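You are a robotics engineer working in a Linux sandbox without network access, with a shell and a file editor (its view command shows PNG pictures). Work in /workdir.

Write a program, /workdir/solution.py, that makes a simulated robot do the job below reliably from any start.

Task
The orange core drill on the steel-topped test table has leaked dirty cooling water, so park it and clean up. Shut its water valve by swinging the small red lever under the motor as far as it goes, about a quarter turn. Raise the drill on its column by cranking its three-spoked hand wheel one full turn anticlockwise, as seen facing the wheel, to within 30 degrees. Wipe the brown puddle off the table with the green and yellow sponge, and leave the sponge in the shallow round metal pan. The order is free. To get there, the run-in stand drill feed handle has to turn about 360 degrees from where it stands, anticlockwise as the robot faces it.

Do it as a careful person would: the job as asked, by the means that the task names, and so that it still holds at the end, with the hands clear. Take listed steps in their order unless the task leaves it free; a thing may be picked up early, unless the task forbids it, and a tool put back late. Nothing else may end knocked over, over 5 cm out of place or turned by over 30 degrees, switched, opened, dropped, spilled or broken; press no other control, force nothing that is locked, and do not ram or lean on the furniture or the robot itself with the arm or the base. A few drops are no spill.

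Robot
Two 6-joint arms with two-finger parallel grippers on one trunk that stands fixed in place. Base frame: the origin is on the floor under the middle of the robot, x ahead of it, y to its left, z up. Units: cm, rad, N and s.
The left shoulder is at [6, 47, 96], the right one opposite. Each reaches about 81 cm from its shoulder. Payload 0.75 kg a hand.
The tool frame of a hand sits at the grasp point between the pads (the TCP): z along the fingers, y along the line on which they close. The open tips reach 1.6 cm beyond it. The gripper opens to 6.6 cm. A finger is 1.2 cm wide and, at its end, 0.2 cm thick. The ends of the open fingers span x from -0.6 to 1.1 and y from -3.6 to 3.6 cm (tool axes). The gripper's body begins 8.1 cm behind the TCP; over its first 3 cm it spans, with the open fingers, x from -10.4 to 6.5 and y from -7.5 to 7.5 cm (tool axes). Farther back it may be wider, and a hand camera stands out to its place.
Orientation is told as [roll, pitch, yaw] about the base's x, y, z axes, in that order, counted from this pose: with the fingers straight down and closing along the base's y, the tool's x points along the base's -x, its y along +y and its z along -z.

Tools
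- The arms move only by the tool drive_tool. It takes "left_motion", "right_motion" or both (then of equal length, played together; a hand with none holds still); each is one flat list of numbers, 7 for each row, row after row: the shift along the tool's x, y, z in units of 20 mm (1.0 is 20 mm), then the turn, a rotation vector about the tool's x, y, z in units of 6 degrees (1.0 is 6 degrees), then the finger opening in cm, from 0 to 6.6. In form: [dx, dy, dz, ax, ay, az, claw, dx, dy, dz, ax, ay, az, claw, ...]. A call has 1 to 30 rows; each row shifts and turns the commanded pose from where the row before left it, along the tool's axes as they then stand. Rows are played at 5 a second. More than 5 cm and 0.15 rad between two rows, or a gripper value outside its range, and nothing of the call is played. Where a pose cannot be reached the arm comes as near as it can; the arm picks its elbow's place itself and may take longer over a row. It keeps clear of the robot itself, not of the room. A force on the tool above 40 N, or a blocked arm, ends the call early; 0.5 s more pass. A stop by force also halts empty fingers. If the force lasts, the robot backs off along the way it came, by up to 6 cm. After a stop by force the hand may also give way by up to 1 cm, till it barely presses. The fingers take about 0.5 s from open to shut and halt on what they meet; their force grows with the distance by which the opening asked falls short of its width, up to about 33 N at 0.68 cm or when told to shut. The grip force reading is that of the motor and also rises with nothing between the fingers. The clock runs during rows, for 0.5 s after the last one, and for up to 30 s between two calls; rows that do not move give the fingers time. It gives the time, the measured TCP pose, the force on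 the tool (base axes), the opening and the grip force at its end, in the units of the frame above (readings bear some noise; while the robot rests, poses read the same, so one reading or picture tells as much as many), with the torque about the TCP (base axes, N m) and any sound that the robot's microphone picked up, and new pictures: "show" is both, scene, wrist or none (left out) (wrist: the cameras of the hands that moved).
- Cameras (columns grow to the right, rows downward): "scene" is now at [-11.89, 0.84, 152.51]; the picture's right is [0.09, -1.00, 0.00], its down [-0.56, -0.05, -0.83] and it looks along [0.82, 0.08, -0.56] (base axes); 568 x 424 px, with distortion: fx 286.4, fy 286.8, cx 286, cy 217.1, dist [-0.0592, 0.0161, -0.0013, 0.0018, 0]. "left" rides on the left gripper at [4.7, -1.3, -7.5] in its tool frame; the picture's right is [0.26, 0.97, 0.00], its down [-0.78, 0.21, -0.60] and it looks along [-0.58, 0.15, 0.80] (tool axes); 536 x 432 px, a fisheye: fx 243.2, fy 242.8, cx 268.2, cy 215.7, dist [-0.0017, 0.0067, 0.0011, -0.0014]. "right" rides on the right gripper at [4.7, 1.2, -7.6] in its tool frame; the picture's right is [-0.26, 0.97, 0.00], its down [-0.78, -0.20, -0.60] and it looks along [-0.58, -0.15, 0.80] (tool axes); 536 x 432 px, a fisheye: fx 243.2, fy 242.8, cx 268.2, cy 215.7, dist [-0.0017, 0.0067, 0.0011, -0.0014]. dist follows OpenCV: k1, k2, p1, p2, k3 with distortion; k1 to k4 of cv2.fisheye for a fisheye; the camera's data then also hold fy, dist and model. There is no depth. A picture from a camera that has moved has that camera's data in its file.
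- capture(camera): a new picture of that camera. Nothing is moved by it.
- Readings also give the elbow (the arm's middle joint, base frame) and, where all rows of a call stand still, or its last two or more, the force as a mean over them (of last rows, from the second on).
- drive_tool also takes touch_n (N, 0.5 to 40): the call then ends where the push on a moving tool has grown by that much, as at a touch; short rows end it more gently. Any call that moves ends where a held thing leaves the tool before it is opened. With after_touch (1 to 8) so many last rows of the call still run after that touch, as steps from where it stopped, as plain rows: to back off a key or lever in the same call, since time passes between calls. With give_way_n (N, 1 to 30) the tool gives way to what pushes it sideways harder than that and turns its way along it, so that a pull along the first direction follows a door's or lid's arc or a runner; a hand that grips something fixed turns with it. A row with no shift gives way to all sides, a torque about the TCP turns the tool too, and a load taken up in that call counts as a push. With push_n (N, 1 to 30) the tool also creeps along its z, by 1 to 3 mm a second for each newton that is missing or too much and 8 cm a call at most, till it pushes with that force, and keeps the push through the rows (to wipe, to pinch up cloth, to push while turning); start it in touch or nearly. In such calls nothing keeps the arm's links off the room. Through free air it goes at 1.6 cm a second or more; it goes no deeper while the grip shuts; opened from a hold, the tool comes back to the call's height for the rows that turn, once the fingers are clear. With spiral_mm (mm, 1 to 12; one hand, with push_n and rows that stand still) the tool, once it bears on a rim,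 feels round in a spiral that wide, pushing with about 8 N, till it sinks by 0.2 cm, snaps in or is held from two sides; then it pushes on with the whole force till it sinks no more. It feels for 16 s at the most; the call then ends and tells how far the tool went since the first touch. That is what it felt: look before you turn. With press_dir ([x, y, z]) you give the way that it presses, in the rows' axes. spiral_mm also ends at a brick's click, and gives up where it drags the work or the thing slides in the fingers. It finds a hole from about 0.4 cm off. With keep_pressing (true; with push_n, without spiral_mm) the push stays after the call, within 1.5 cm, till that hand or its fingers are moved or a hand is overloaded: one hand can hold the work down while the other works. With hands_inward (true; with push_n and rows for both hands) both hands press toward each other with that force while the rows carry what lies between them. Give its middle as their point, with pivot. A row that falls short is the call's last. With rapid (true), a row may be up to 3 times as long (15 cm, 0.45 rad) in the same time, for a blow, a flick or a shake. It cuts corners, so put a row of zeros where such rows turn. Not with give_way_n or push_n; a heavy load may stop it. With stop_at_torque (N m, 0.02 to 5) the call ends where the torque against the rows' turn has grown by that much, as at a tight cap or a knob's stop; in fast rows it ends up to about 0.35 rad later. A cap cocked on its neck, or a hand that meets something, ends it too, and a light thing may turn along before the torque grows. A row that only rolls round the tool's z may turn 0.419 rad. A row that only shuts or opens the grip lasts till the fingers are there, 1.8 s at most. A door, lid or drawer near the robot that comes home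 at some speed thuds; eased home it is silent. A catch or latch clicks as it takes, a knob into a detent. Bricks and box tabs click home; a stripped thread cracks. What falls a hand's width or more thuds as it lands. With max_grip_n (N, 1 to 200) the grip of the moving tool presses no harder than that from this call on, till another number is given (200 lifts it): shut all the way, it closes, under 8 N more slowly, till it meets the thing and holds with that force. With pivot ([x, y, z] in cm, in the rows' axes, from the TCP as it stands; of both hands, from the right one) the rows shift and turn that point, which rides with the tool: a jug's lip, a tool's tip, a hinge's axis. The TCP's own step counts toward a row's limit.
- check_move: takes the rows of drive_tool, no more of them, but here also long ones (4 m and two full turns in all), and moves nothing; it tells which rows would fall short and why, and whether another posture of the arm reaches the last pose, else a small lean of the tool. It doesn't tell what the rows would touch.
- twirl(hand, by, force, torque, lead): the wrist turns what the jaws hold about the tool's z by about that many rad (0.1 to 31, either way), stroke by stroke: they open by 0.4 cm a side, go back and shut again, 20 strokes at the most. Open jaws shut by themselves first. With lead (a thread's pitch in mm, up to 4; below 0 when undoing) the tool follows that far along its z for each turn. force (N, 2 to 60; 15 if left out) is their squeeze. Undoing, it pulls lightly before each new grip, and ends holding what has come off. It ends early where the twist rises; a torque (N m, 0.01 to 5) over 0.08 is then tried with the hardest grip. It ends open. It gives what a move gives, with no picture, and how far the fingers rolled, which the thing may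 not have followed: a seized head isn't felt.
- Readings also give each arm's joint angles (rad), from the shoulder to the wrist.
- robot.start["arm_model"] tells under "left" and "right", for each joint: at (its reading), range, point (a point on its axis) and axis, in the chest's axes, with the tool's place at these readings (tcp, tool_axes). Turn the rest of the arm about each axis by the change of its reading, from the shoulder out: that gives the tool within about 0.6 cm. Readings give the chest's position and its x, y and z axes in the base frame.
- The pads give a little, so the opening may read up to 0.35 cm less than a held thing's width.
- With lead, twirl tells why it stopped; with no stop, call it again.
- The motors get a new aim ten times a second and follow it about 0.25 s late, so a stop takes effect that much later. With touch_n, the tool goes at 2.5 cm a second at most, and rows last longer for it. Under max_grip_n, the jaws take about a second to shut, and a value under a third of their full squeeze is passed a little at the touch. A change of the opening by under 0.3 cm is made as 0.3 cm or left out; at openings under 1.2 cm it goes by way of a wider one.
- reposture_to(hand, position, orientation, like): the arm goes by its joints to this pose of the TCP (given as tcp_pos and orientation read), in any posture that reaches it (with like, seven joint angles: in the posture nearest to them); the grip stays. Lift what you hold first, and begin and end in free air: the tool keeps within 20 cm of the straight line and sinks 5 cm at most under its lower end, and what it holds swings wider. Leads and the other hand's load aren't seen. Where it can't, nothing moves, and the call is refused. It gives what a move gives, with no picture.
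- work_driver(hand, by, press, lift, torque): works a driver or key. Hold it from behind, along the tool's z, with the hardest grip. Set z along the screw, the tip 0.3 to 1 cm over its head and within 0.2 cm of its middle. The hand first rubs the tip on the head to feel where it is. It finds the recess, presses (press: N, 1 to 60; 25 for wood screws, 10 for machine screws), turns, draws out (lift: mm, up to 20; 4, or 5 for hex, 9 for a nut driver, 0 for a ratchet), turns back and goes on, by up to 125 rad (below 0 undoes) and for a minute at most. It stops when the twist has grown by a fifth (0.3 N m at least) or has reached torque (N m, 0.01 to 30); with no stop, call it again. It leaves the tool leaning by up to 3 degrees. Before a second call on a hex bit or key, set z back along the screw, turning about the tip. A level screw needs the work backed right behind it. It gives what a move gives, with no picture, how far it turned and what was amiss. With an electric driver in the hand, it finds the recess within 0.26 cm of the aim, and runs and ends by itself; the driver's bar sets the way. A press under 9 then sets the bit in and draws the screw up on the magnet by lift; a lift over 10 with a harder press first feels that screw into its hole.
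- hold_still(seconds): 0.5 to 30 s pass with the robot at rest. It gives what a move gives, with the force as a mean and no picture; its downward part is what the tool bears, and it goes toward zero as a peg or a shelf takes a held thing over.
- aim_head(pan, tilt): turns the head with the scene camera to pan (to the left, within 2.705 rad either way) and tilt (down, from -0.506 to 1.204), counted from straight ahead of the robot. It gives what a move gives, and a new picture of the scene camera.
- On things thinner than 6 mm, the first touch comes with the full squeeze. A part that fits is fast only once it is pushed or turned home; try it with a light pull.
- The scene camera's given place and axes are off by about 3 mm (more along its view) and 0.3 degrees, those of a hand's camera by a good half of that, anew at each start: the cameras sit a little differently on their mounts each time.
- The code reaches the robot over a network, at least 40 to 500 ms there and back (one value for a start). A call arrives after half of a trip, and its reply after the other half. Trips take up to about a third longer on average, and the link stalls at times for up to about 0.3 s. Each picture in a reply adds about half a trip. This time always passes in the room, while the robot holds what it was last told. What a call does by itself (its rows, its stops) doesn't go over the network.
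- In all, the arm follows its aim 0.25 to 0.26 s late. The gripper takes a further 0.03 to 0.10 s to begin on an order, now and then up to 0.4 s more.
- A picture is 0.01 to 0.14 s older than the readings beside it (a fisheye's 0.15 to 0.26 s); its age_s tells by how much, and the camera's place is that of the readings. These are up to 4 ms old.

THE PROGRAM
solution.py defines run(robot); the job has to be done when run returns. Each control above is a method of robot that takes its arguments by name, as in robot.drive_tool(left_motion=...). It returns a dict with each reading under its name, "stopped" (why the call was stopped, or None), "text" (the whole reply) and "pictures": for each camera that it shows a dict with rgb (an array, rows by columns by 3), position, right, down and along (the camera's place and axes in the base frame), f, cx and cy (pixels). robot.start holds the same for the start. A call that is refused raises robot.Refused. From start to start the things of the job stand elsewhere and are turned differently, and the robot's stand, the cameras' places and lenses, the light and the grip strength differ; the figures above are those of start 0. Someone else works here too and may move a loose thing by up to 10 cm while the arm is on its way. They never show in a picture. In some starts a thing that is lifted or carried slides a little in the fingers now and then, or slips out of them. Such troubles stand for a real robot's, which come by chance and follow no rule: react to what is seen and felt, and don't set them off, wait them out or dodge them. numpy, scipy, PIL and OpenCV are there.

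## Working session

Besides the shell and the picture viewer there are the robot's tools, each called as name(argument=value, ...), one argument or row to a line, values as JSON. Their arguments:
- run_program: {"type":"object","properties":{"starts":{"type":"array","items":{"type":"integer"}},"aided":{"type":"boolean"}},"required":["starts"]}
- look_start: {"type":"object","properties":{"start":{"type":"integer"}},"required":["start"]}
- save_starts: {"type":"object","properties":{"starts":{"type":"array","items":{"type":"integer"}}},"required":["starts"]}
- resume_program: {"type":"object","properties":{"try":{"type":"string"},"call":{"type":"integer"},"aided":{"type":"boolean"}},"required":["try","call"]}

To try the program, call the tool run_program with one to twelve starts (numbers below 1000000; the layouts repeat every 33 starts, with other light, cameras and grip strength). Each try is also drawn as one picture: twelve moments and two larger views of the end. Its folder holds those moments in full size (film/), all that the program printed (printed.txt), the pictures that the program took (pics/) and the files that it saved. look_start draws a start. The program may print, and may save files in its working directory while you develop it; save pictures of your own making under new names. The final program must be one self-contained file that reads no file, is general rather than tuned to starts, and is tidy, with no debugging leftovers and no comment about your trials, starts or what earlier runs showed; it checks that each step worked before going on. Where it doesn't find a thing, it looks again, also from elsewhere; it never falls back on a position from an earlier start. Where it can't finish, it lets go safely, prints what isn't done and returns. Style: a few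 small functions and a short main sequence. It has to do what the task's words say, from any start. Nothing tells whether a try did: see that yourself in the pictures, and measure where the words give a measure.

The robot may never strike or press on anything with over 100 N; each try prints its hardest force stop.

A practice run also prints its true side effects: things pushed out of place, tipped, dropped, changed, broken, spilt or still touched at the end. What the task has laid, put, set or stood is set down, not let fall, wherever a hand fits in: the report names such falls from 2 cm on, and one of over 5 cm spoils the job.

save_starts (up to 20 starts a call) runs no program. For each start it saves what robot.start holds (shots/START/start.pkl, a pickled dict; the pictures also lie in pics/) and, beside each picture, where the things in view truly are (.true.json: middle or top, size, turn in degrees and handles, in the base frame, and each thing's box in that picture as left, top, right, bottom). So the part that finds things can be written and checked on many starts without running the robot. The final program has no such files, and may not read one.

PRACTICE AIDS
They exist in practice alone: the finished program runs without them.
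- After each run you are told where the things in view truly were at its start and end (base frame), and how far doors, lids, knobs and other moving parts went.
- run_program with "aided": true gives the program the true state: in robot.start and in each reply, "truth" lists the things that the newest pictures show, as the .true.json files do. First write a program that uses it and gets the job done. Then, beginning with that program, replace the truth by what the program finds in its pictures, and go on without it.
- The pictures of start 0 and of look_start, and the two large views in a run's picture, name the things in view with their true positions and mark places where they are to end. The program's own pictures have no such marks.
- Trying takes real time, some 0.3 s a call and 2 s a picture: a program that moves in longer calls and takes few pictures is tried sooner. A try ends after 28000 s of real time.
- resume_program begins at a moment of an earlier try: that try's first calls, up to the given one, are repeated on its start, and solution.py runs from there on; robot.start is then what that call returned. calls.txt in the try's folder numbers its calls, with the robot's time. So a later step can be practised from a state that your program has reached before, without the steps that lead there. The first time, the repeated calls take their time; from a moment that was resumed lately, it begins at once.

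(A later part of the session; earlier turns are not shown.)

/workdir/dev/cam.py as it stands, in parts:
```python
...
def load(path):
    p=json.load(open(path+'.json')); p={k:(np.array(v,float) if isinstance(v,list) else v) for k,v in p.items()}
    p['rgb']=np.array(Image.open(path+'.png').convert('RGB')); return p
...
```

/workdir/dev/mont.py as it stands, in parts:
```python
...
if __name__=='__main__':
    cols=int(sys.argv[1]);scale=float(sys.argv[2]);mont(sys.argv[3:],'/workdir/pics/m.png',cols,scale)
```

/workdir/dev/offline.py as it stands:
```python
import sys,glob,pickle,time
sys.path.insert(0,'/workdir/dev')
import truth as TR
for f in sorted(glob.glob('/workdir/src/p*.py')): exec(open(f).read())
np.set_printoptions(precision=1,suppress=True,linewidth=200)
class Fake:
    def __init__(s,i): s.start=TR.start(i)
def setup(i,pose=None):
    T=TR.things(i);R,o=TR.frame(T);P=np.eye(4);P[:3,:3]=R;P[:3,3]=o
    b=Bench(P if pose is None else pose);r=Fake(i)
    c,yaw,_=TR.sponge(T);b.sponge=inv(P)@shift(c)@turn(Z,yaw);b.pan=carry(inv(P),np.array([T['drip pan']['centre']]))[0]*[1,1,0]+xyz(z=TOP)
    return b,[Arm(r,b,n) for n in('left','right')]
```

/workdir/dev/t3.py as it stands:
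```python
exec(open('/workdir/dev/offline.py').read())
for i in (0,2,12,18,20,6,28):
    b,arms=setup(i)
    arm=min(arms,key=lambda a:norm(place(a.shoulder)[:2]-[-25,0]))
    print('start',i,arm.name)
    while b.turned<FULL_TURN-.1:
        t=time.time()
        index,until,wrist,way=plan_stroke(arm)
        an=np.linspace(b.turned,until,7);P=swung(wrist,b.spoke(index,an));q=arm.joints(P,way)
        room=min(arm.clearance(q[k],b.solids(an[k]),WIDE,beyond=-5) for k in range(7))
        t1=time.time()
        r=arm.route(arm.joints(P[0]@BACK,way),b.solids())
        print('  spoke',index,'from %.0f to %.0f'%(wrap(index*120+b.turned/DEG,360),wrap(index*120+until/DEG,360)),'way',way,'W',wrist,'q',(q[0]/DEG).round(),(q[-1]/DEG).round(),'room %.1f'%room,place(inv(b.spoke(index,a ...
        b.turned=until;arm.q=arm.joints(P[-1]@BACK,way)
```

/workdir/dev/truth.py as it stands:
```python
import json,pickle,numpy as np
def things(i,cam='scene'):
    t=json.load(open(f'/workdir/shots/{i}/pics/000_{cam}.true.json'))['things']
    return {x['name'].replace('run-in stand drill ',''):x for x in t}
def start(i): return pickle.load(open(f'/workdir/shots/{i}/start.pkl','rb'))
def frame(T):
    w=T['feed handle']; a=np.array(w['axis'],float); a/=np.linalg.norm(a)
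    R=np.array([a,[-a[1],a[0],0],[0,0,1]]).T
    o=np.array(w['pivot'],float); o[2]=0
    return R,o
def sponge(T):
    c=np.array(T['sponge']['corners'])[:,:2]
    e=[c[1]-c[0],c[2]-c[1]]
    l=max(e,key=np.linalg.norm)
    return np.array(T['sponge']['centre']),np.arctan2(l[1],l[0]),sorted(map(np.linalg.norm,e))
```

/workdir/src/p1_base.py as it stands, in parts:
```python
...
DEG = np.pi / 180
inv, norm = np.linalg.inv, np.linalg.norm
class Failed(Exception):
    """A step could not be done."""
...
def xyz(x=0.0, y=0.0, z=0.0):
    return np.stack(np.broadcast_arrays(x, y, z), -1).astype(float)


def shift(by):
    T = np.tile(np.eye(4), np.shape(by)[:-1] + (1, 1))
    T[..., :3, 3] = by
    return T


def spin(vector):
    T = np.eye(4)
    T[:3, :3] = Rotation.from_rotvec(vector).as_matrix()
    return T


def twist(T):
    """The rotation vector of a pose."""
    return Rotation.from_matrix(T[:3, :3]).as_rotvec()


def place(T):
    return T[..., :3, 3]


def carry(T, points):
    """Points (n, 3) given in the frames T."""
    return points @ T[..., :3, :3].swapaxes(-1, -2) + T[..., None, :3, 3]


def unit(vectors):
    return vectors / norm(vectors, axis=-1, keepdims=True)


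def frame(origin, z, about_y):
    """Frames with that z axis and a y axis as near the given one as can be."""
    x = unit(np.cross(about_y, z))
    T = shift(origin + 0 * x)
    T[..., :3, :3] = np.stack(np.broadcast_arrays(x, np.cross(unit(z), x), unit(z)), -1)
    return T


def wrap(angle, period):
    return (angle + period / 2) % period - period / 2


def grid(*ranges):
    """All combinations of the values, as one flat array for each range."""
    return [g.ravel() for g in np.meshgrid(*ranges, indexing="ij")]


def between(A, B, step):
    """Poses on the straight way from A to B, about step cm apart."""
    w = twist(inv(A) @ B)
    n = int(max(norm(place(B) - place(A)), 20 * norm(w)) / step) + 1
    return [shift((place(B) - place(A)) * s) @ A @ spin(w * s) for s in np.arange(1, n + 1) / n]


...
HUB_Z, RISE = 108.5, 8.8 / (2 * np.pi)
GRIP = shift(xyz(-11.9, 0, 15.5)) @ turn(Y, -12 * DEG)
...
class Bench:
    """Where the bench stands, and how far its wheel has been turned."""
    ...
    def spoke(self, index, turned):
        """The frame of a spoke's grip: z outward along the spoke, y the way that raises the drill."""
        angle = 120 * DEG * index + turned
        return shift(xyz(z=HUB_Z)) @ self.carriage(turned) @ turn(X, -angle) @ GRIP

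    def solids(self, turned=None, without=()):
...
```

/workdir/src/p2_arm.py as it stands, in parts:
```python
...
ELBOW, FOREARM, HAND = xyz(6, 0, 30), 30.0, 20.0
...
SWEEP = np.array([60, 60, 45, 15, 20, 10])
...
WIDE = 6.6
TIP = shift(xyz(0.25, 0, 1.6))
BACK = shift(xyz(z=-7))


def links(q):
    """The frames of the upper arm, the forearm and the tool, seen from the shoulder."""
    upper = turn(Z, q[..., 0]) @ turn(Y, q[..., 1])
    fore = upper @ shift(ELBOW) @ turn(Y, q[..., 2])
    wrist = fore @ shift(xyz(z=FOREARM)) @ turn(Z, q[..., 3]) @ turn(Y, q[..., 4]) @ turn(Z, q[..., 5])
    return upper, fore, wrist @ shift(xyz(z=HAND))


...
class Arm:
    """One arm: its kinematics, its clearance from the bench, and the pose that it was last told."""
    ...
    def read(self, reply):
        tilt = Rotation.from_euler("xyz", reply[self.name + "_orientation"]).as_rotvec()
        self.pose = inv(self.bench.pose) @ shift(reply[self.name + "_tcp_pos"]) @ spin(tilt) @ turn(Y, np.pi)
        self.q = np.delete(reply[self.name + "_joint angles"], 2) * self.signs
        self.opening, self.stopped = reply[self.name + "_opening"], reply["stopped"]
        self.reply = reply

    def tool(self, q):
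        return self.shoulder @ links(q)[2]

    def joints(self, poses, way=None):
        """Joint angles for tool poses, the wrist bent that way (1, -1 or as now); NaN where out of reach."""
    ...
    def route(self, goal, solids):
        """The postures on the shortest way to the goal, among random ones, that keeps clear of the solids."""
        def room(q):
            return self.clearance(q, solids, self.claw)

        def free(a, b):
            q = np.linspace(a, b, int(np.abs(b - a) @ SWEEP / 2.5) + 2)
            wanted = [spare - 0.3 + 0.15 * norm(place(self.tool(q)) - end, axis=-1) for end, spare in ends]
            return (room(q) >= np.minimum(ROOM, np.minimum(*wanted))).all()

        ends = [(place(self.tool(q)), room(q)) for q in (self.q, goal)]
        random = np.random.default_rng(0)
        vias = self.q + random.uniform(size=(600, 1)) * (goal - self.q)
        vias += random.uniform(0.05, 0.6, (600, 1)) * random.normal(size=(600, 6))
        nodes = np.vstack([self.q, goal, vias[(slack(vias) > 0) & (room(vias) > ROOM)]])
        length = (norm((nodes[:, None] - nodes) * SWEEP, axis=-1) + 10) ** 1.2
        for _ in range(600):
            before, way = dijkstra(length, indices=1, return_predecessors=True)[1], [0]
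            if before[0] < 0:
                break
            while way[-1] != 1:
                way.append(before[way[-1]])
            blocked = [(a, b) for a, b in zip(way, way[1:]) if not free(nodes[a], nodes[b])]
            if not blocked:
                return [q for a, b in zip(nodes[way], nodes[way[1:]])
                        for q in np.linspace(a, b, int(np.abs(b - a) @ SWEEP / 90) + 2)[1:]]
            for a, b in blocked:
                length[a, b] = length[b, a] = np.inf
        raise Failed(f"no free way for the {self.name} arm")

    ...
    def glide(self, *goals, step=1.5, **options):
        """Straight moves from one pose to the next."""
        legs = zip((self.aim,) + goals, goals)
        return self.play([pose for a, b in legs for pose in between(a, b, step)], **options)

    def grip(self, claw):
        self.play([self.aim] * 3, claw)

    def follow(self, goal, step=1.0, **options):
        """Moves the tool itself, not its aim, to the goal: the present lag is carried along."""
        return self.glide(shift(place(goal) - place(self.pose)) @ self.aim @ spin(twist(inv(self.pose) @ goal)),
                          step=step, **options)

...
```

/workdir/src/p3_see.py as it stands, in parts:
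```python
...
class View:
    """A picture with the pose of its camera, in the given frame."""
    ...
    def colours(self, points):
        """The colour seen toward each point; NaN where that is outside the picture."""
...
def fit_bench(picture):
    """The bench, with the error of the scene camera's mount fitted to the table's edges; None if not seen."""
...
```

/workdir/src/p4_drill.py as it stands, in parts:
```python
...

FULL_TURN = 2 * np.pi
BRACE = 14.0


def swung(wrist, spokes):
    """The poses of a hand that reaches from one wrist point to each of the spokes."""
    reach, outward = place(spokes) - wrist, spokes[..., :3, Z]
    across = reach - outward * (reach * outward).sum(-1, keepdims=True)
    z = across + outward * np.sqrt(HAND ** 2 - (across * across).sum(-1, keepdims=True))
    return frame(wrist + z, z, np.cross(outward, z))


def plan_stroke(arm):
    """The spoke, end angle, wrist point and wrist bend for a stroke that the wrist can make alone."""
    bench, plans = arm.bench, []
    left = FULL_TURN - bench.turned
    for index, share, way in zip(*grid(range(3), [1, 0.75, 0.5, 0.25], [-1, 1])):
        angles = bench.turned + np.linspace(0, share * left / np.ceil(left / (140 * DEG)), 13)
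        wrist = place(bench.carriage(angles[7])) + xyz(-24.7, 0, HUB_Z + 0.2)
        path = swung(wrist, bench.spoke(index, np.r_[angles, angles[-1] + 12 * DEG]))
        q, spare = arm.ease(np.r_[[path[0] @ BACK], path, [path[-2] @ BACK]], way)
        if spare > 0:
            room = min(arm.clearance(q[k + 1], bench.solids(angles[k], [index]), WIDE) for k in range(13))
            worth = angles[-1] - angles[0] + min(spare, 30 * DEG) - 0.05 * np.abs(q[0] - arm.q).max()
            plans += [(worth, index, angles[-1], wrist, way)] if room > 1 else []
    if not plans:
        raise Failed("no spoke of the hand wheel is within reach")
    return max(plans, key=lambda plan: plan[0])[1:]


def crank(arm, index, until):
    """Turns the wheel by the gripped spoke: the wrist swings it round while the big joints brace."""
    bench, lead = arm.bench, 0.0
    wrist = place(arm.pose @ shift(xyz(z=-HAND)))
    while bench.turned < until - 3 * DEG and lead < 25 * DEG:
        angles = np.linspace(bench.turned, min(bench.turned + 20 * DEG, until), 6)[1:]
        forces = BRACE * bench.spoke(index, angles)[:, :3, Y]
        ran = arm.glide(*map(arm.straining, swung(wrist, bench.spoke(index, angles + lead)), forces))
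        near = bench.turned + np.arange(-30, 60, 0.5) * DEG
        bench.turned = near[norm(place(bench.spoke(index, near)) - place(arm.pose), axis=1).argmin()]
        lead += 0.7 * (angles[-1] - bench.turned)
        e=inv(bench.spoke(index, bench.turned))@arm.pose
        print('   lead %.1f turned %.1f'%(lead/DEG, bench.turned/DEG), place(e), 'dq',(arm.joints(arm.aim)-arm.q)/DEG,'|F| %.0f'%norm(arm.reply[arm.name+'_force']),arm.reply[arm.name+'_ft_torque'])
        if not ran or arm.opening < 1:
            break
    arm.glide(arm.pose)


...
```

```bash
cd /workdir; python3 - <<'E'
s=open('src/p4_drill.py').read()
s=s.replace('''def swung(''','''def spoke_outline(view, spokes):
    """How plainly the picture shows both edges of a spoke, a steel rod with a black grip, in each frame."""
    along = np.arange(-10.5, 2.1, 0.5)
    radius = np.where(along > -3.3, 1.05, 0.6)[:, None]
    centres = carry(spokes, xyz(z=along))
    sight = centres - place(view.pose)
    side = unit(np.cross(spokes[..., None, :3, Z], sight))
    blur = 0.17 + 0.003 * norm(sight, axis=-1, keepdims=True)
    edges = []
    for sign in (-1, 1):
        inner, outer = (np.sqrt(view.colours(centres + sign * side * (radius + b))) for b in (-blur, blur))
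        plain = np.where(along > -3.3, np.clip(11 - inner.max(-1), -1, 3) / 3, 1)
        edges.append(np.nan_to_num(np.minimum(norm(inner - outer, axis=-1) / 5, 1) * plain).mean(-1))
    return np.minimum(*edges) + np.add(*edges) / 2


def seen_turn(view, bench, indices):
    """How far the wheel has been turned, by where these spokes' grips are seen; None if they are not."""
    angles, aside = grid(bench.turned + np.arange(-30, 30, 0.5) * DEG, np.arange(-2, 2.1, 0.4))
    match = np.mean([spoke_outline(view, bench.spoke(i, angles) @ shift(xyz(y=aside))) for i in indices], 0)
    best = match.argmax()
    found = angles + aside / GRIP[Z, 3]
    print('   match %.2f rival %.2f'%(match[best],match[np.abs(found-found[best])>6*DEG].max()),'aside %.1f found %.1f'%(aside[best],found[best]/DEG))
    return found[best] if match[best] > 0.5 else None


def swung(''')
open('src/p4_drill.py','w').write(s)
E
cat > dev/t4.py <<'E'
exec(open('/workdir/dev/offline.py').read())
import cam
for run,hand,cases in (('014_start0','right',[(2,0,0),(1,119.5,130),(1,119.5,130),(0,239.5,250)]),('014_start20','right',[(2,0,0),(2,120,128),(2,254,258),(1,254,258)]),('014_start28','left',[(2,0,0),(2,23,23),(2,38,37),(1,95.5,94)])):
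    L=pickle.load(open(f'runs/{run}/log.pkl','rb'));b=Bench(L[0]['bench'],L[0]['mount'])
    for f,(i,est,true) in zip(sorted(glob.glob(f'runs/{run}/pics/*{hand}.png'))[1:],cases):
        b.turned=est*DEG;print(f,true,end='')
        v=View(cam.load(f[:-4]),b.pose);i=min(range(3),key=lambda i:norm(place(b.spoke(i,b.turned))-place(v.pose)-14*v.pose[:3,2]))
        seen_turn(v,b,[i])
        n=int(f[-7-len(hand)-1:][:3]);v=View(cam.load(f'runs/{run}/pics/{n+1:03d}_scene'),b.pose,b.mount);print('     scene',end='');seen_turn(v,b,range(3))
for i in range(33):
    p=TR.start(i)['pictures']['scene'];b=fit_bench(p);print(i,end='');seen_turn(View(p,b.pose,b.mount),b,range(3))
E
python3 dev/t4.py
```

```text
runs/014_start0/pics/007_right.png 0   match 1.43 rival 0.69 aside 1.2 found 2.4
     scene   match 1.37 rival 0.96 aside -0.8 found 0.0
runs/014_start0/pics/029_right.png 130   match 1.11 rival 0.82 aside 0.4 found 130.5
     scene   match 1.40 rival 1.17 aside -0.8 found 130.0
runs/014_start0/pics/040_right.png 130   match 1.47 rival 0.88 aside 0.4 found 130.0
     scene   match 1.26 rival 1.02 aside -0.8 found 128.5
runs/014_start0/pics/064_right.png 250   match 1.11 rival 0.92 aside 0.4 found 250.5
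     scene   match 1.41 rival 1.08 aside -0.8 found 250.5
runs/014_start20/pics/006_right.png 0   match 1.40 rival 0.80 aside -0.0 found -2.0
     scene   match 1.21 rival 1.03 aside -1.2 found 1.6
runs/014_start20/pics/028_right.png 128   match 1.43 rival 1.22 aside -0.8 found 123.0
     scene   match 1.38 rival 1.03 aside -1.2 found 129.1
runs/014_start20/pics/053_right.png 258   match 1.18 rival 1.05 aside -1.2 found 232.1
     scene   match 1.52 rival 1.02 aside -0.8 found 238.5
runs/014_start20/pics/067_right.png 258   match 0.99 rival 0.96 aside -1.2 found 254.1
     scene   match 1.48 rival 0.99 aside -0.8 found 259.0
runs/014_start28/pics/005_left.png 0   match 1.50 rival 1.08 aside -0.0 found -3.0
     scene   match 1.04 rival 0.84 aside 1.2 found -0.1
runs/014_start28/pics/019_left.png 23   match 1.17 rival 0.89 aside -0.0 found 20.5
     scene   match 1.19 rival 0.78 aside -1.2 found 23.1
runs/014_start28/pics/034_left.png 37   match 1.29 rival 1.17 aside 1.6 found 34.4
     scene   match 1.32 rival 0.86 aside -0.4 found 37.0
runs/014_start28/pics/051_left.png 94   match 1.73 rival 0.83 aside -0.8 found 92.5
     scene   match 1.03 rival 0.74 aside 2.0 found 95.9
0   match 1.52 rival 1.05 aside 0.4 found -0.0
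1   match 1.40 rival 1.06 aside 0.4 found -0.0
2   match 1.40 rival 0.91 aside -0.4 found -0.5
3   match 1.38 rival 1.03 aside 0.4 found -0.5
4   match 1.38 rival 1.10 aside 0.4 found -0.5
5   match 1.44 rival 1.08 aside -1.2 found -0.4
6   match 1.35 rival 0.97 aside -1.2 found -0.4
7   match 1.48 rival 1.01 aside -1.2 found 0.1
8   match 1.46 rival 1.06 aside 0.8 found -0.5
9   match 1.24 rival 0.98 aside 0.8 found -1.0
10   match 1.35 rival 0.91 aside -1.2 found 0.1
11   match 1.45 rival 1.06 aside 0.8 found -0.5
12   match 1.43 rival 0.92 aside -0.8 found 0.0
13   match 1.30 rival 0.91 aside -1.2 found 0.6
14   match 1.42 rival 1.06 aside -0.8 found -0.5
15   match 1.25 rival 0.97 aside -0.0 found 1.5
16   match 1.33 rival 1.06 aside -1.2 found -0.4
17   match 1.45 rival 1.12 aside -0.8 found -0.5
18   match 1.35 rival 1.14 aside 0.8 found -1.5
19   match 1.19 rival 0.89 aside 0.8 found 1.0
20   match 1.50 rival 1.08 aside 0.4 found -0.0
21   match 1.42 rival 1.11 aside -1.2 found 0.1
22   match 1.43 rival 1.01 aside -1.2 found -0.4
23   match 1.38 rival 1.04 aside -1.2 found -0.4
24   match 1.29 rival 1.00 aside -0.8 found -0.5
25   match 1.44 rival 0.97 aside -0.4 found 0.0
26   match 1.20 rival 0.99 aside 0.4 found -1.5
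27   match 1.32 rival 0.97 aside -0.8 found 0.0
28   match 1.21 rival 0.87 aside 0.8 found -0.0
29   match 1.32 rival 1.02 aside -1.2 found -0.4
30   match 1.22 rival 1.10 aside -0.8 found -0.5
31   match 1.41 rival 1.07 aside -0.8 found 0.5
32   match 1.42 rival 0.89 aside 0.4 found -0.5
```

```bash
cd /workdir; cat > dev/a4.py <<'E'
exec(open('/workdir/dev/offline.py').read())
import matplotlib;matplotlib.use('Agg');import matplotlib.pyplot as plt
fig,ax=plt.subplots(2,3,figsize=(10,5.5))
for c,f in enumerate(sorted(glob.glob('runs/*/log.pkl'))):
    L=pickle.load(open(f,'rb'))
    if not isinstance(L,list) or 'who' not in L[0]: continue
    for a,e in zip(L,L[1:]):
        if a['h']!=e['h'] or e['r']['stopped'] or e.get('claw',0)<6 or 'crank' in e['who']: continue
        mv=(e['q']-a['q'])/DEG;lag=(e['qaim']-e['q'])/DEG
        reach=norm(place(links(e['q'])[2])[:2])
        for i in range(6):
            if abs(mv[i])>.25 and abs(lag[i])<5: ax.flat[i].plot(reach+np.random.normal()*.3,lag[i],'r.' if mv[i]>0 else 'b.')
for a in ax.flat:a.grid()
plt.tight_layout();plt.savefig('pics/m.png',dpi=80)
E
python3 dev/a4.py
```

```text
Traceback (most recent call last):
  File "/workdir/dev/a4.py", line 2, in <module>
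    import matplotlib;matplotlib.use('Agg');import matplotlib.pyplot as plt
    ^^^^^^^^^^^^^^^^^
ModuleNotFoundError: No module named 'matplotlib'
```

View /workdir/pics/m.png

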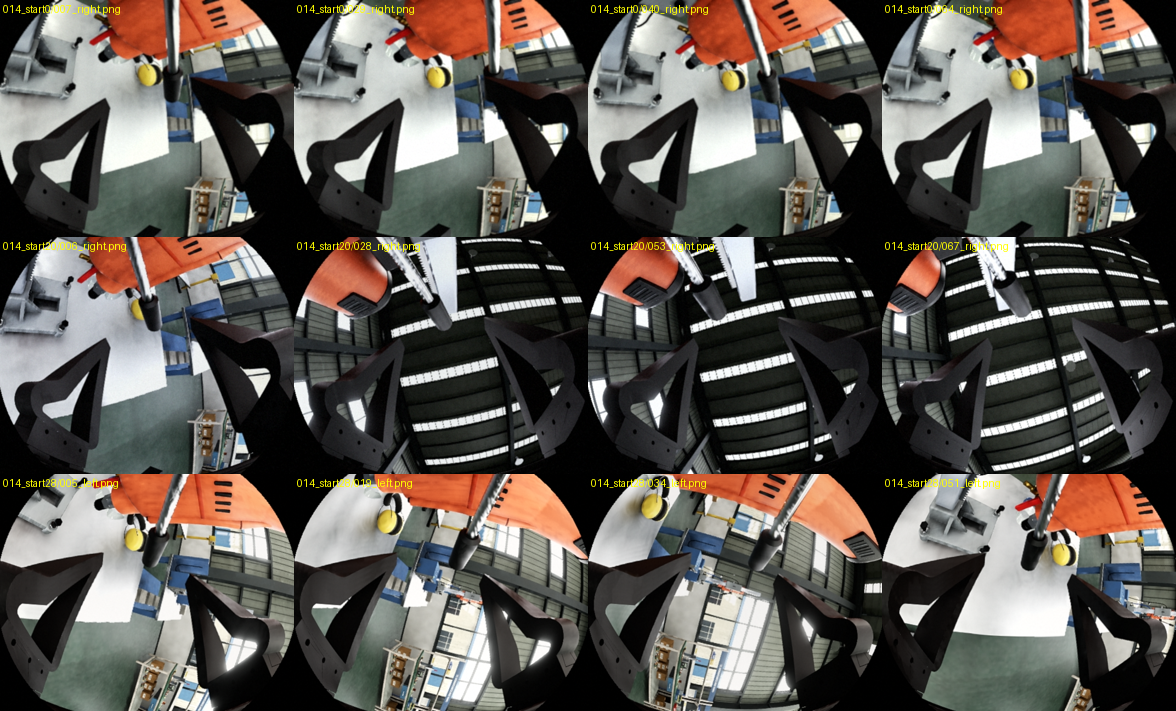

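```bash
cd /workdir; cat > dev/a4.py <<'E'
exec(open('/workdir/dev/offline.py').read())
D=[]
for c,f in enumerate(sorted(glob.glob('runs/*/log.pkl'))):
    L=pickle.load(open(f,'rb'))
    if not isinstance(L,list) or not isinstance(L[0],dict) or 'who' not in L[0] or 'qaim' not in L[0]: continue
    for a,e in zip(L,L[1:]):
        if a['h']!=e['h'] or e['r']['stopped'] or e.get('claw',0)<6 or 'crank' in e['who']: continue
        mv=(e['q']-a['q'])/DEG;lag=(e['qaim']-e['q'])/DEG
        reach=norm(place(links(e['q'])[2])[:2])
        for i in range(6):
            if abs(mv[i])>.25 and abs(lag[i])<5: D.append((i,np.sign(mv[i]),reach,lag[i],c))
D=np.array(D);np.set_printoptions(precision=2)
for i in range(6):
  for s in(-1,1):
    o=''
    for lo,hi in((0,35),(35,50),(50,58),(58,65),(65,90)):
        d=D[(D[:,0]==i)&(D[:,1]==s)&(D[:,2]>=lo)&(D[:,2]<hi),3]
        o+=('%3d '%len(d)+' '.join('%5.2f'%v for v in np.percentile(d,[10,50,90])) if len(d) else ' '*21)+' |'
    print(i,'%2d'%s,o)
E
python3 dev/a4.py
```

```text
0 -1                       |                      |  2 -0.21 -0.16 -0.10 | 14 -1.33 -0.28  0.05 |  6 -0.13 -0.05  0.02 |
0  1                       |                      |  4 -0.20  0.06  0.32 | 10 -0.07  0.11  0.14 |  4  0.01  0.14  0.22 |
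1 -1                       |                      |  4 -2.82 -2.12 -1.22 | 11 -3.04 -1.75 -0.94 |  2 -2.87 -2.26 -1.65 |
1  1                       |                      |  1 -0.30 -0.30 -0.30 |  9 -0.77 -0.39 -0.19 | 10 -0.89 -0.46 -0.11 |
2 -1                       |                      |  4 -0.86 -0.78 -0.46 | 15 -1.03 -0.63 -0.25 | 13 -1.59 -0.86 -0.14 |
2  1                       |                      |                      | 13  0.06  0.39  0.93 |  2  0.15  0.38  0.61 |
3 -1                       |                      |  2 -0.63 -0.54 -0.45 | 13 -0.64 -0.03  0.45 |  9 -0.03  0.50  1.11 |
3  1                       |                      |  4 -0.08  0.22  0.36 | 15 -0.38  0.04  0.34 |  9 -0.43 -0.26  0.03 |
4 -1                       |                      |  3 -0.74 -0.68  0.07 | 11 -0.64 -0.36  0.03 |  7 -0.38 -0.06  0.13 |
4  1                       |                      |  3  0.06  0.17  0.20 | 10 -0.20  0.22  0.66 |  8 -0.17  0.06  0.33 |
5 -1                       |                      |  4 -0.15  0.14  0.31 | 14 -0.65 -0.19  0.50 |  9 -0.51  0.10  0.59 |
5  1                       |                      |  2  0.14  0.16  0.18 | 14 -0.63  0.09  0.57 | 10 -1.27 -0.25  0.07 |
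```

```bash
cd /workdir; python3 - <<'E'
s=open('src/p2_arm.py').read()
s=s.replace("""                return [q for a, b in zip(nodes[way], nodes[way[1:]])
                        for q in np.linspace(a, b, int(np.abs(b - a) @ SWEEP / 90) + 2)[1:]]
""","""                return nodes[way]
""")
i=s.index("    def follow(")
s=s[:i]+'''    def move(self, goal, within=0.3, step=1.2):
        """Brings the tool itself to the goal, making up for the joints' sag and friction."""
        target = self.joints(goal)
        for _ in range(6):
            off, miss = place(inv(self.pose) @ goal), target - self.q
            askew = np.abs(miss[3:]).max() > 8 * DEG
            if norm(off) < within and not askew:
                return True
            if abs(off[Z]) < within and norm(off) < 1 and not askew:
                aim = self.aim @ inv(REACH) @ spin(np.cross([0, 0, 1], off) / HAND) @ REACH
            else:
                lag = np.nan_to_num(self.joints(self.aim) - self.q)
                lag = np.where(miss > 0.2 * DEG, np.maximum(lag, LAG_UP), lag)
                aim = self.tool(target + np.where(miss < -0.2 * DEG, np.minimum(lag, LAG_DOWN), lag))
            if not norm(place(aim) - place(goal)) < 5 or not self.glide(aim, step=step):
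                break
        return norm(place(goal) - place(self.pose)) < 2 * within

    def travel(self, goal, way=None, without=()):
        """Goes through free air to a pose."""
        target = self.joints(goal, way)
        for _ in range(3):
            vias = self.route(target, self.bench.solids(without=without))
            poses = self.tool(np.vstack([np.linspace(a, b, 300) for a, b in zip(vias, vias[1:])]))
            steps = inv(poses[:-1]) @ poses[1:]
            rows = np.cumsum(np.maximum(norm(place(steps), axis=1) / 3.5, norm(twist(steps), axis=1) / 0.13))
            chosen = np.searchsorted(rows, np.linspace(0, rows[-1], int(rows[-1]) + 2)[1:])
            if self.glide(*poses[chosen + 1], step=4.5) and np.abs(self.q - target).max() < 15 * DEG:
                return
            self.aim = self.pose
        raise Failed(f"the {self.name} arm did not get where it was sent")
'''
s=s.replace("BACK = shift(xyz(z=-7))\n","BACK, REACH = shift(xyz(z=-7)), shift(xyz(z=HAND))\n")
s=s.replace("SWEEP =","LAG_UP, LAG_DOWN = np.array([[0.1, -0.5, 0.25, 0, 0, 0], [-0.15, -1.7, -0.6, 0, 0, 0]]) * DEG\nSWEEP =")
open('src/p2_arm.py','w').write(s)
s=open('src/p1_base.py').read()
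s=s.replace("Rotation.from_matrix(T[:3, :3])","Rotation.from_matrix(T[..., :3, :3])").replace("20 * norm(w)) / step","32 * norm(w)) / step")
open('src/p1_base.py','w').write(s)
s=open('src/p4_drill.py').read()
s=s.replace("BRACE = 14.0","BRACE = 17.0").replace("FULL_TURN = 2 * np.pi","FULL_TURN = 357 * DEG")
s=s.replace('def seen_turn(view, bench, indices):','def seen_turn(view, bench, indices, doubt):').replace("np.arange(-30, 30, 0.5) * DEG, np.arange(-2, 2.1, 0.4))","np.arange(-doubt, doubt, 0.5 * DEG), np.arange(-1.6, 1.7, 0.4))").replace("> 0.5 else None","> 0.8 else None")
s=s.replace("xyz(-24.7, 0, HUB_Z + 0.2)","xyz(-24.7, 0, HUB_Z + 0.4)")
s=s.replace("worth = angles[-1] - angles[0] + min(spare, 30 * DEG) - 0.05 * np.abs(q[0] - arm.q).max()","""rightward = -spokes_side(index, angles)
            worth = angles[-1] - angles[0] + min(spare, 25 * DEG) + 0.3 * rightward - 0.05 * np.abs(q[0] - arm.q).max()""").replace("-spokes_side(index, angles)","-place(path)[:, Y].mean() / GRIP[Z, 3]")
i=s.index("def crank")
s=s[:i]+'''def crank(arm, index, turned, until):
    """Turns the wheel by the gripped spoke: the wrist swings it round while the big joints brace."""
    bench, lead, stalls = arm.bench, 2 * DEG, 0
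    wrist = place(arm.pose @ inv(REACH))
    while turned < until - 3 * DEG and stalls < 4 and arm.opening > 0.8:
        angles = np.linspace(turned, min(turned + 24 * DEG, until), 6)[1:]
        forces = BRACE * bench.spoke(index, angles)[:, :3, Y]
        ran = arm.glide(*map(arm.straining, swung(wrist, bench.spoke(index, angles + lead)), forces), step=2.4)
        near = turned + np.arange(-30, 60, 0.5) * DEG
        now = near[norm(place(bench.spoke(index, near)) - place(arm.pose), axis=1).argmin()]
        lead = min(lead + 0.7 * (angles[-1] - now), 14 * DEG) if ran else lead
        stalls = 0 if now > turned + 2 * DEG else stalls + 1
        bench.turned = turned = now
        e=inv(bench.spoke(index, bench.turned))@arm.pose
        print('   lead %.1f turned %.1f'%(lead/DEG, bench.turned/DEG), place(e), 'dq',(arm.joints(arm.aim)-arm.q)/DEG,'|F| %.0f'%norm(arm.reply[arm.name+'_force']),place(arm.pose@inv(REACH))-wrist)
    arm.glide(shift(xyz(z=1)) @ arm.pose)


def stroke(arm):
    """Grips a spoke, cranks it as far as the wrist allows and lets go."""
    bench = arm.bench
    index, until, wrist, way = plan_stroke(arm)
    ready = swung(wrist, bench.spoke(index, bench.turned)) @ BACK
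    arm.travel(ready, way)
    arm.move(ready, 1.0)
    turned = seen_turn(hand_view(arm), bench, [index], 8 * DEG) or bench.turned
    if arm.move(swung(wrist, bench.spoke(index, turned)), 0.5):
        arm.grip(0)
        crank(arm, index, turned, until)
        arm.grip(WIDE)
    arm.glide(arm.aim @ BACK)


def raise_drill(arm):
    bench = arm.bench
    for _ in range(9):
        bench.turned = seen_turn(scene_view(arm.robot, bench), bench, range(3), 30 * DEG) or bench.turned
        if bench.turned > FULL_TURN - 12 * DEG:
            break
        stroke(arm)
    if abs(bench.turned - FULL_TURN) > 25 * DEG:
        raise Failed(f"the hand wheel has turned {bench.turned / DEG:.0f} degrees instead of 360")
'''
open('src/p4_drill.py','w').write(s)
E
cat > dev/devlog.py <<'E'
import pickle, sys, builtins, time as _time
np.set_printoptions(precision=1, suppress=True, linewidth=220)
LOG, VIEWS = [], [0]
_T0 = _time.time()
_out = open('log.txt', 'w', buffering=1)
def print(*a, **k): builtins.print(*a, **k, file=_out)
say = builtins.print
def TRUTH(r):
    t = r.get('truth') or []
    return {x['name'].replace('run-in stand drill ', ''): x for x in (t['things'] if isinstance(t, dict) else t)}
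def WHO(n=2):
    f = sys._getframe(n); names = []
    while f and len(names) < 5 and f.f_code.co_name != 'run':
        names.append(f.f_code.co_name); f = f.f_back
    return '<'.join(n for n in names if n not in ('glide', 'play', 'note', 'keep'))
def facts(bench, T, who):
    tr = ''
    if ('stroke' in who or 'raise' in who) and 'feed handle' in T: tr = 'wheel %.0f' % T['feed handle']['now']
    elif 'valve' in who or 'lever' in who: tr = 'valve %s' % T.get('water valve', {}).get('now')
    elif 'sponge' in T:
        c = np.array(T['sponge']['corners']); e = max([c[1] - c[0], c[2] - c[1]], key=lambda v: norm(v[:2]))
        e = inv(bench.pose)[:3, :3] @ e
        tr = 'sp %s %.0f' % (carry(inv(bench.pose), np.array([T['sponge']['centre']]))[0], wrap(np.arctan2(e[1], e[0]), np.pi) / DEG)
    return tr
_play = Arm.play
def play(s, poses, claw=None, **kw):
    ok = _play(s, poses, claw, **kw)
    r = s.reply; who = WHO(1)
    F = inv(s.bench.pose)[:3, :3] @ r[s.name + '_force']
    LOG.append(dict(h=s.name, who=who, r={k: v for k, v in r.items() if k != 'pictures'}, aim=poses[-1], pose=s.pose, q=s.q, qaim=s.joints(poses[-1]), bench=s.bench.pose, mount=s.bench.mount, turned=s.bench.turned, claw=float(s.claw), state={k: v for k, v in vars(s.bench).items()}))
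    pickle.dump(LOG, open('log.pkl', 'wb'))
    stop = (r['stopped'] or '').replace('the force on the tool passed its limit', 'F').replace('stopped in row', 'STOP').replace('(%s hand)' % s.name, '').split('(the read')[0]
    print('%5.1f %s %-18s n%d' % (r['clock'], s.name[0], who[:18], len(poses)), place(s.pose), 'lag', place(poses[-1]) - place(s.pose), 'F', F.round().astype(int), 'op %.1f' % s.opening, (np.nan_to_num(s.q) / DEG).round().astype(int), facts(s.bench, TRUTH(r), who), stop[:70])
    return ok
Arm.play = play
def keep(robot, bench, camera, arm=None):
    r = robot.capture(camera=camera); who = WHO(2); VIEWS[0] += 1
    p = r['pictures'][camera]
    pickle.dump(dict(p=p, who=who, truth=TRUTH(r), state=dict(vars(bench)), pose=arm and arm.pose, opening=arm and arm.opening), open('view_%03d.pkl' % VIEWS[0], 'wb'))
    print('      view %d %s %s' % (VIEWS[0], camera, who), facts(bench, TRUTH(r), who))
    return p
def scene_view(robot, bench): return View(keep(robot, bench, 'scene'), bench.pose, bench.mount)
def hand_view(arm): return View(keep(arm.robot, arm.bench, arm.name, arm), arm.bench.pose)
E
cat > dev/e8.py <<'E'
def run(robot):
    bench=fit_bench(robot.start['pictures']['scene'])
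    arms=[Arm(robot,bench,n) for n in('left','right')]
    arm=min(arms,key=lambda a:norm(place(a.shoulder)[:2]-[-25,0]))
    raise_drill(arm)
E
python3 dev/mk.py e8.py; python3 dev/t3.py | grep -v "^start" | cut -c1-40 | paste - - -
```

```text
  spoke 2 from -120 to -1 way -1 W [-24.	  spoke 1 from -121 to -2 way -1 W [-24.	  spoke 0 from -122 to -3 way -1 W [-24.
  spoke 2 from -120 to -1 way -1 W [-24.	  spoke 1 from -121 to -2 way -1 W [-24.	  spoke 0 from -122 to -3 way -1 W [-24.
  spoke 2 from -120 to -1 way -1 W [-24.	  spoke 1 from -121 to -2 way -1 W [-24.	  spoke 0 from -122 to -3 way -1 W [-24.
  spoke 2 from -120 to -1 way -1 W [-24.	  spoke 1 from -121 to -2 way -1 W [-24.	  spoke 0 from -122 to -3 way -1 W [-24.
  spoke 2 from -120 to -1 way -1 W [-24.	  spoke 1 from -121 to -2 way -1 W [-24.	  spoke 0 from -122 to -3 way -1 W [-24.
  spoke 2 from -120 to -1 way -1 W [-24.	  spoke 2 from -1 to 118 way -1 W [-24.7	  spoke 2 from 118 to -123 way 1 W [-24.
  spoke 2 from -120 to -1 way 1 W [-24.7	  spoke 1 from -121 to -2 way 1 W [-24.7	  spoke 0 from -122 to -3 way 1 W [-24.7
```

run_program(
  starts=[0,6,20,28],
  aided=true,
)

```text
start 0: the program ran to its end; ended at 97 s after 49 calls; force stops 7, the hardest at 40 N; side effects: sponge was laid on the spill, not wiped over it; picture: runs/016_start0/film.png
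truly, at the start (base frame, cm): run-in stand drill water valve middle [73.3, -32.5, 92.1], turned to 80.0 degrees (shut 0.0, open 80.0); run-in stand drill feed handle middle [66.2, -24.2, 108.5], turned to 0.1 degrees (shut 0.0, open 360.0); sponge middle [65.9, 25.9, 73.6]; drip pan middle [51.5, 28.0, 73.5], turned -90.0 degrees
truly, at the end (base frame, cm): run-in stand drill feed handle middle [66.2, -24.2, 117.4], turned to -364.3 degrees (shut 0.0, open 360.0); sponge middle [65.9, 25.9, 73.6]; drip pan middle [51.5, 28.0, 73.5], turned -90.0 degrees; run-in stand drill switch middle [75.3, -26.2, 132.2], turned to -25.0 degrees (shut -25.0, open 25.0); run-in stand drill carriage middle [75.0, -31.3, 119.4], slid to 8.9 (shut 0.0, open 26.0); run-in stand drill carriage lock middle [75.0, -13.4, 117.9], turned to -0.0 degrees (shut 0.0, open 180.0); run-in stand drill spindle middle [75.0, -38.0, 96.9], turned to 0.0 degrees (shut 0.0, open 360.0); run-in stand drill cord middle [84.3, -15.7, 90.0]
truly, parts that move: run-in stand drill water valve turns from 0 (shut) to 80 (open) degrees: 80 at the start, 80 to 80 on the way, 80 at the end; run-in stand drill feed handle turns from 0 (shut) to 360 (open) degrees: 0.1 at the start, -364.4 to 0.4 on the way, -364.3 at the end; run-in stand drill carriage slides from 0 (shut) to 260 (open) mm: -0 at the start, -0.1 to 89 on the way, 89 at the end; run-in stand drill switch turns from -25 (shut) to 25 (open) degrees: -25 at the start, -25 to -25 on the way, -25 at the end; run-in stand drill carriage lock turns from 0 (shut) to 180 (open) degrees: 0 at the start, 0 to 0 on the way, -0 at the end; run-in stand drill spindle turns from 0 (shut) to 360 (open) degrees: 0 at the start, 0 to 0 on the way,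 0 at the end

start 6: the program ran to its end; ended at 127 s after 64 calls; force stops 16, the hardest at 59 N; side effects: sponge was laid on the spill, not wiped over it; picture: runs/016_start6/film.png
truly, at the start (base frame, cm): run-in stand drill water valve middle [25.3, -71.3, 92.1], turned to 80.0 degrees (shut 0.0, open 80.0); run-in stand drill feed handle middle [26.2, -60.4, 108.5], turned to 0.1 degrees (shut 0.0, open 360.0); sponge middle [61.3, -22.1, 73.6]; drip pan middle [52.7, -13.1, 73.5], turned -135.0 degrees; run-in stand drill carriage lock middle [40.0, -59.0, 109.0], turned to 0.0 degrees (shut 0.0, open 180.0); run-in stand drill carriage middle [27.4, -71.6, 110.5], slid to -0.0 (shut 0.0, open 26.0); run-in stand drill plug middle [55.7, -50.1, 86.0], turned -135.0 degrees; run-in stand drill cord middle [46.6, -67.5, 84.8]; run-in stand drill spindle middle [22.6, -76.4, 88.0], turned to 0.0 degrees (shut 0.0, open 360.0)
truly, at the end (base frame, cm): run-in stand drill feed handle middle [26.2, -60.4, 117.0], turned to -348.6 degrees (shut 0.0, open 360.0); sponge middle [61.3, -22.1, 73.6]; drip pan middle [52.7, -13.1, 73.5], turned -135.0 degrees; run-in stand drill switch middle [31.2, -68.2, 131.8], turned to -25.0 degrees (shut -25.0, open 25.0); run-in stand drill carriage middle [27.4, -71.6, 119.0], slid to 8.52 (shut 0.0, open 26.0); run-in stand drill carriage lock middle [40.0, -59.0, 117.5], turned to -0.0 degrees (shut 0.0, open 180.0); run-in stand drill spindle middle [22.6, -76.4, 96.5], turned to 0.0 degrees (shut 0.0, open 360.0)
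truly, parts that move: run-in stand drill water valve turns from 0 (shut) to 80 (open) degrees: 80 at the start, 80 to 80 on the way, 80 at the end; run-in stand drill feed handle turns from 0 (shut) to 360 (open) degrees: 0.1 at the start, -348.6 to 1.5 on the way, -348.6 at the end; run-in stand drill carriage lock turns from 0 (shut) to 180 (open) degrees: 0 at the start, 0 to 0 on the way, -0 at the end; run-in stand drill carriage slides from 0 (shut) to 260 (open) mm: -0 at the start, -0.4 to 85.2 on the way, 85.2 at the end; run-in stand drill spindle turns from 0 (shut) to 360 (open) degrees: 0 at the start, 0 to 0 on the way, 0 at the end; run-in stand drill switch turns from -25 (shut) to 25 (open) degrees: -25 at the start, -25 to -25 on the way, -25 at the end

start 20: the program ran to its end; ended at 120 s after 55 calls; force stops 22, the hardest at 40 N; side effects: sponge was laid on the spill, not wiped over it; picture: runs/016_start20/film.png
truly, at the start (base frame, cm): run-in stand drill water valve middle [78.3, -32.5, 92.1], turned to 80.0 degrees (shut 0.0, open 80.0); run-in stand drill feed handle middle [71.2, -24.2, 108.5], turned to 0.1 degrees (shut 0.0, open 360.0); sponge middle [73.8, 27.7, 73.6]; drip pan middle [56.5, 28.0, 73.5], turned -90.0 degrees
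truly, at the end (base frame, cm): run-in stand drill feed handle middle [71.2, -24.2, 117.3], turned to -361.9 degrees (shut 0.0, open 360.0); sponge middle [73.8, 27.7, 73.6]; drip pan middle [56.5, 28.0, 73.5], turned -90.0 degrees; run-in stand drill switch middle [80.3, -26.2, 132.1], turned to -25.0 degrees (shut -25.0, open 25.0); run-in stand drill carriage middle [80.0, -31.3, 119.4], slid to 8.84 (shut 0.0, open 26.0); run-in stand drill carriage lock middle [80.0, -13.4, 117.8], turned to -0.0 degrees (shut 0.0, open 180.0); run-in stand drill spindle middle [80.0, -38.0, 96.9], turned to 0.0 degrees (shut 0.0, open 360.0); run-in stand drill cord middle [89.3, -15.7, 90.0]
truly, parts that move: run-in stand drill water valve turns from 0 (shut) to 80 (open) degrees: 80 at the start, 80 to 80 on the way, 80 at the end; run-in stand drill feed handle turns from 0 (shut) to 360 (open) degrees: 0.1 at the start, -362.5 to 0.2 on the way, -361.9 at the end; run-in stand drill carriage slides from 0 (shut) to 260 (open) mm: -0 at the start, -0 to 88.6 on the way, 88.4 at the end; run-in stand drill spindle turns from 0 (shut) to 360 (open) degrees: 0 at the start, 0 to 0 on the way, 0 at the end; run-in stand drill carriage lock turns from 0 (shut) to 180 (open) degrees: 0 at the start, 0 to 0 on the way, -0 at the end; run-in stand drill switch turns from -25 (shut) to 25 (open) degrees: -25 at the start, -25 to -25 on the way, -25 at the end

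start 28: the program ran to its end; ended at 127 s after 62 calls; force stops 20, the hardest at 43 N; side effects: sponge was laid on the spill, not wiped over it; picture: runs/016_start28/film.png
truly, at the start (base frame, cm): run-in stand drill water valve middle [74.9, 35.9, 92.1], turned to 80.0 degrees (shut 0.0, open 80.0); run-in stand drill feed handle middle [63.9, 36.8, 108.5], turned to 0.1 degrees (shut 0.0, open 360.0); sponge middle [24.1, 76.2, 73.6]; drip pan middle [16.6, 63.3, 73.5], turned -45.0 degrees; run-in stand drill carriage lock middle [62.5, 50.6, 109.0], turned to 0.0 degrees (shut 0.0, open 180.0); run-in stand drill plug middle [53.6, 66.3, 86.0], turned -45.0 degrees; run-in stand drill switch middle [71.7, 41.8, 123.3], turned to -25.0 degrees (shut -25.0, open 25.0)
truly, at the end (base frame, cm): run-in stand drill water valve middle [74.9, 35.9, 100.8], turned to 80.0 degrees (shut 0.0, open 80.0); run-in stand drill feed handle middle [63.9, 36.8, 117.2], turned to -354.7 degrees (shut 0.0, open 360.0); sponge middle [24.1, 76.2, 73.6]; drip pan middle [16.6, 63.3, 73.5], turned -45.0 degrees; run-in stand drill switch middle [71.7, 41.8, 131.9], turned to -25.0 degrees (shut -25.0, open 25.0); run-in stand drill carriage middle [75.2, 38.0, 119.2], slid to 8.67 (shut 0.0, open 26.0); run-in stand drill carriage lock middle [62.5, 50.6, 117.7], turned to -0.0 degrees (shut 0.0, open 180.0); run-in stand drill spindle middle [79.9, 33.2, 96.7], turned to 0.0 degrees (shut 0.0, open 360.0)
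truly, parts that move: run-in stand drill water valve turns from 0 (shut) to 80 (open) degrees: 80 at the start, 80 to 80 on the way, 80 at the end; run-in stand drill feed handle turns from 0 (shut) to 360 (open) degrees: 0.1 at the start, -355.6 to 1.1 on the way, -354.7 at the end; run-in stand drill carriage lock turns from 0 (shut) to 180 (open) degrees: 0 at the start, 0 to 0 on the way, -0 at the end; run-in stand drill switch turns from -25 (shut) to 25 (open) degrees: -25 at the start, -25 to -25 on the way, -25 at the end; run-in stand drill carriage slides from 0 (shut) to 260 (open) mm: -0 at the start, -0.3 to 86.9 on the way, 86.7 at the end; run-in stand drill spindle turns from 0 (shut) to 360 (open) degrees: 0 at the start, 0 to 0 on the way, 0 at the end
```

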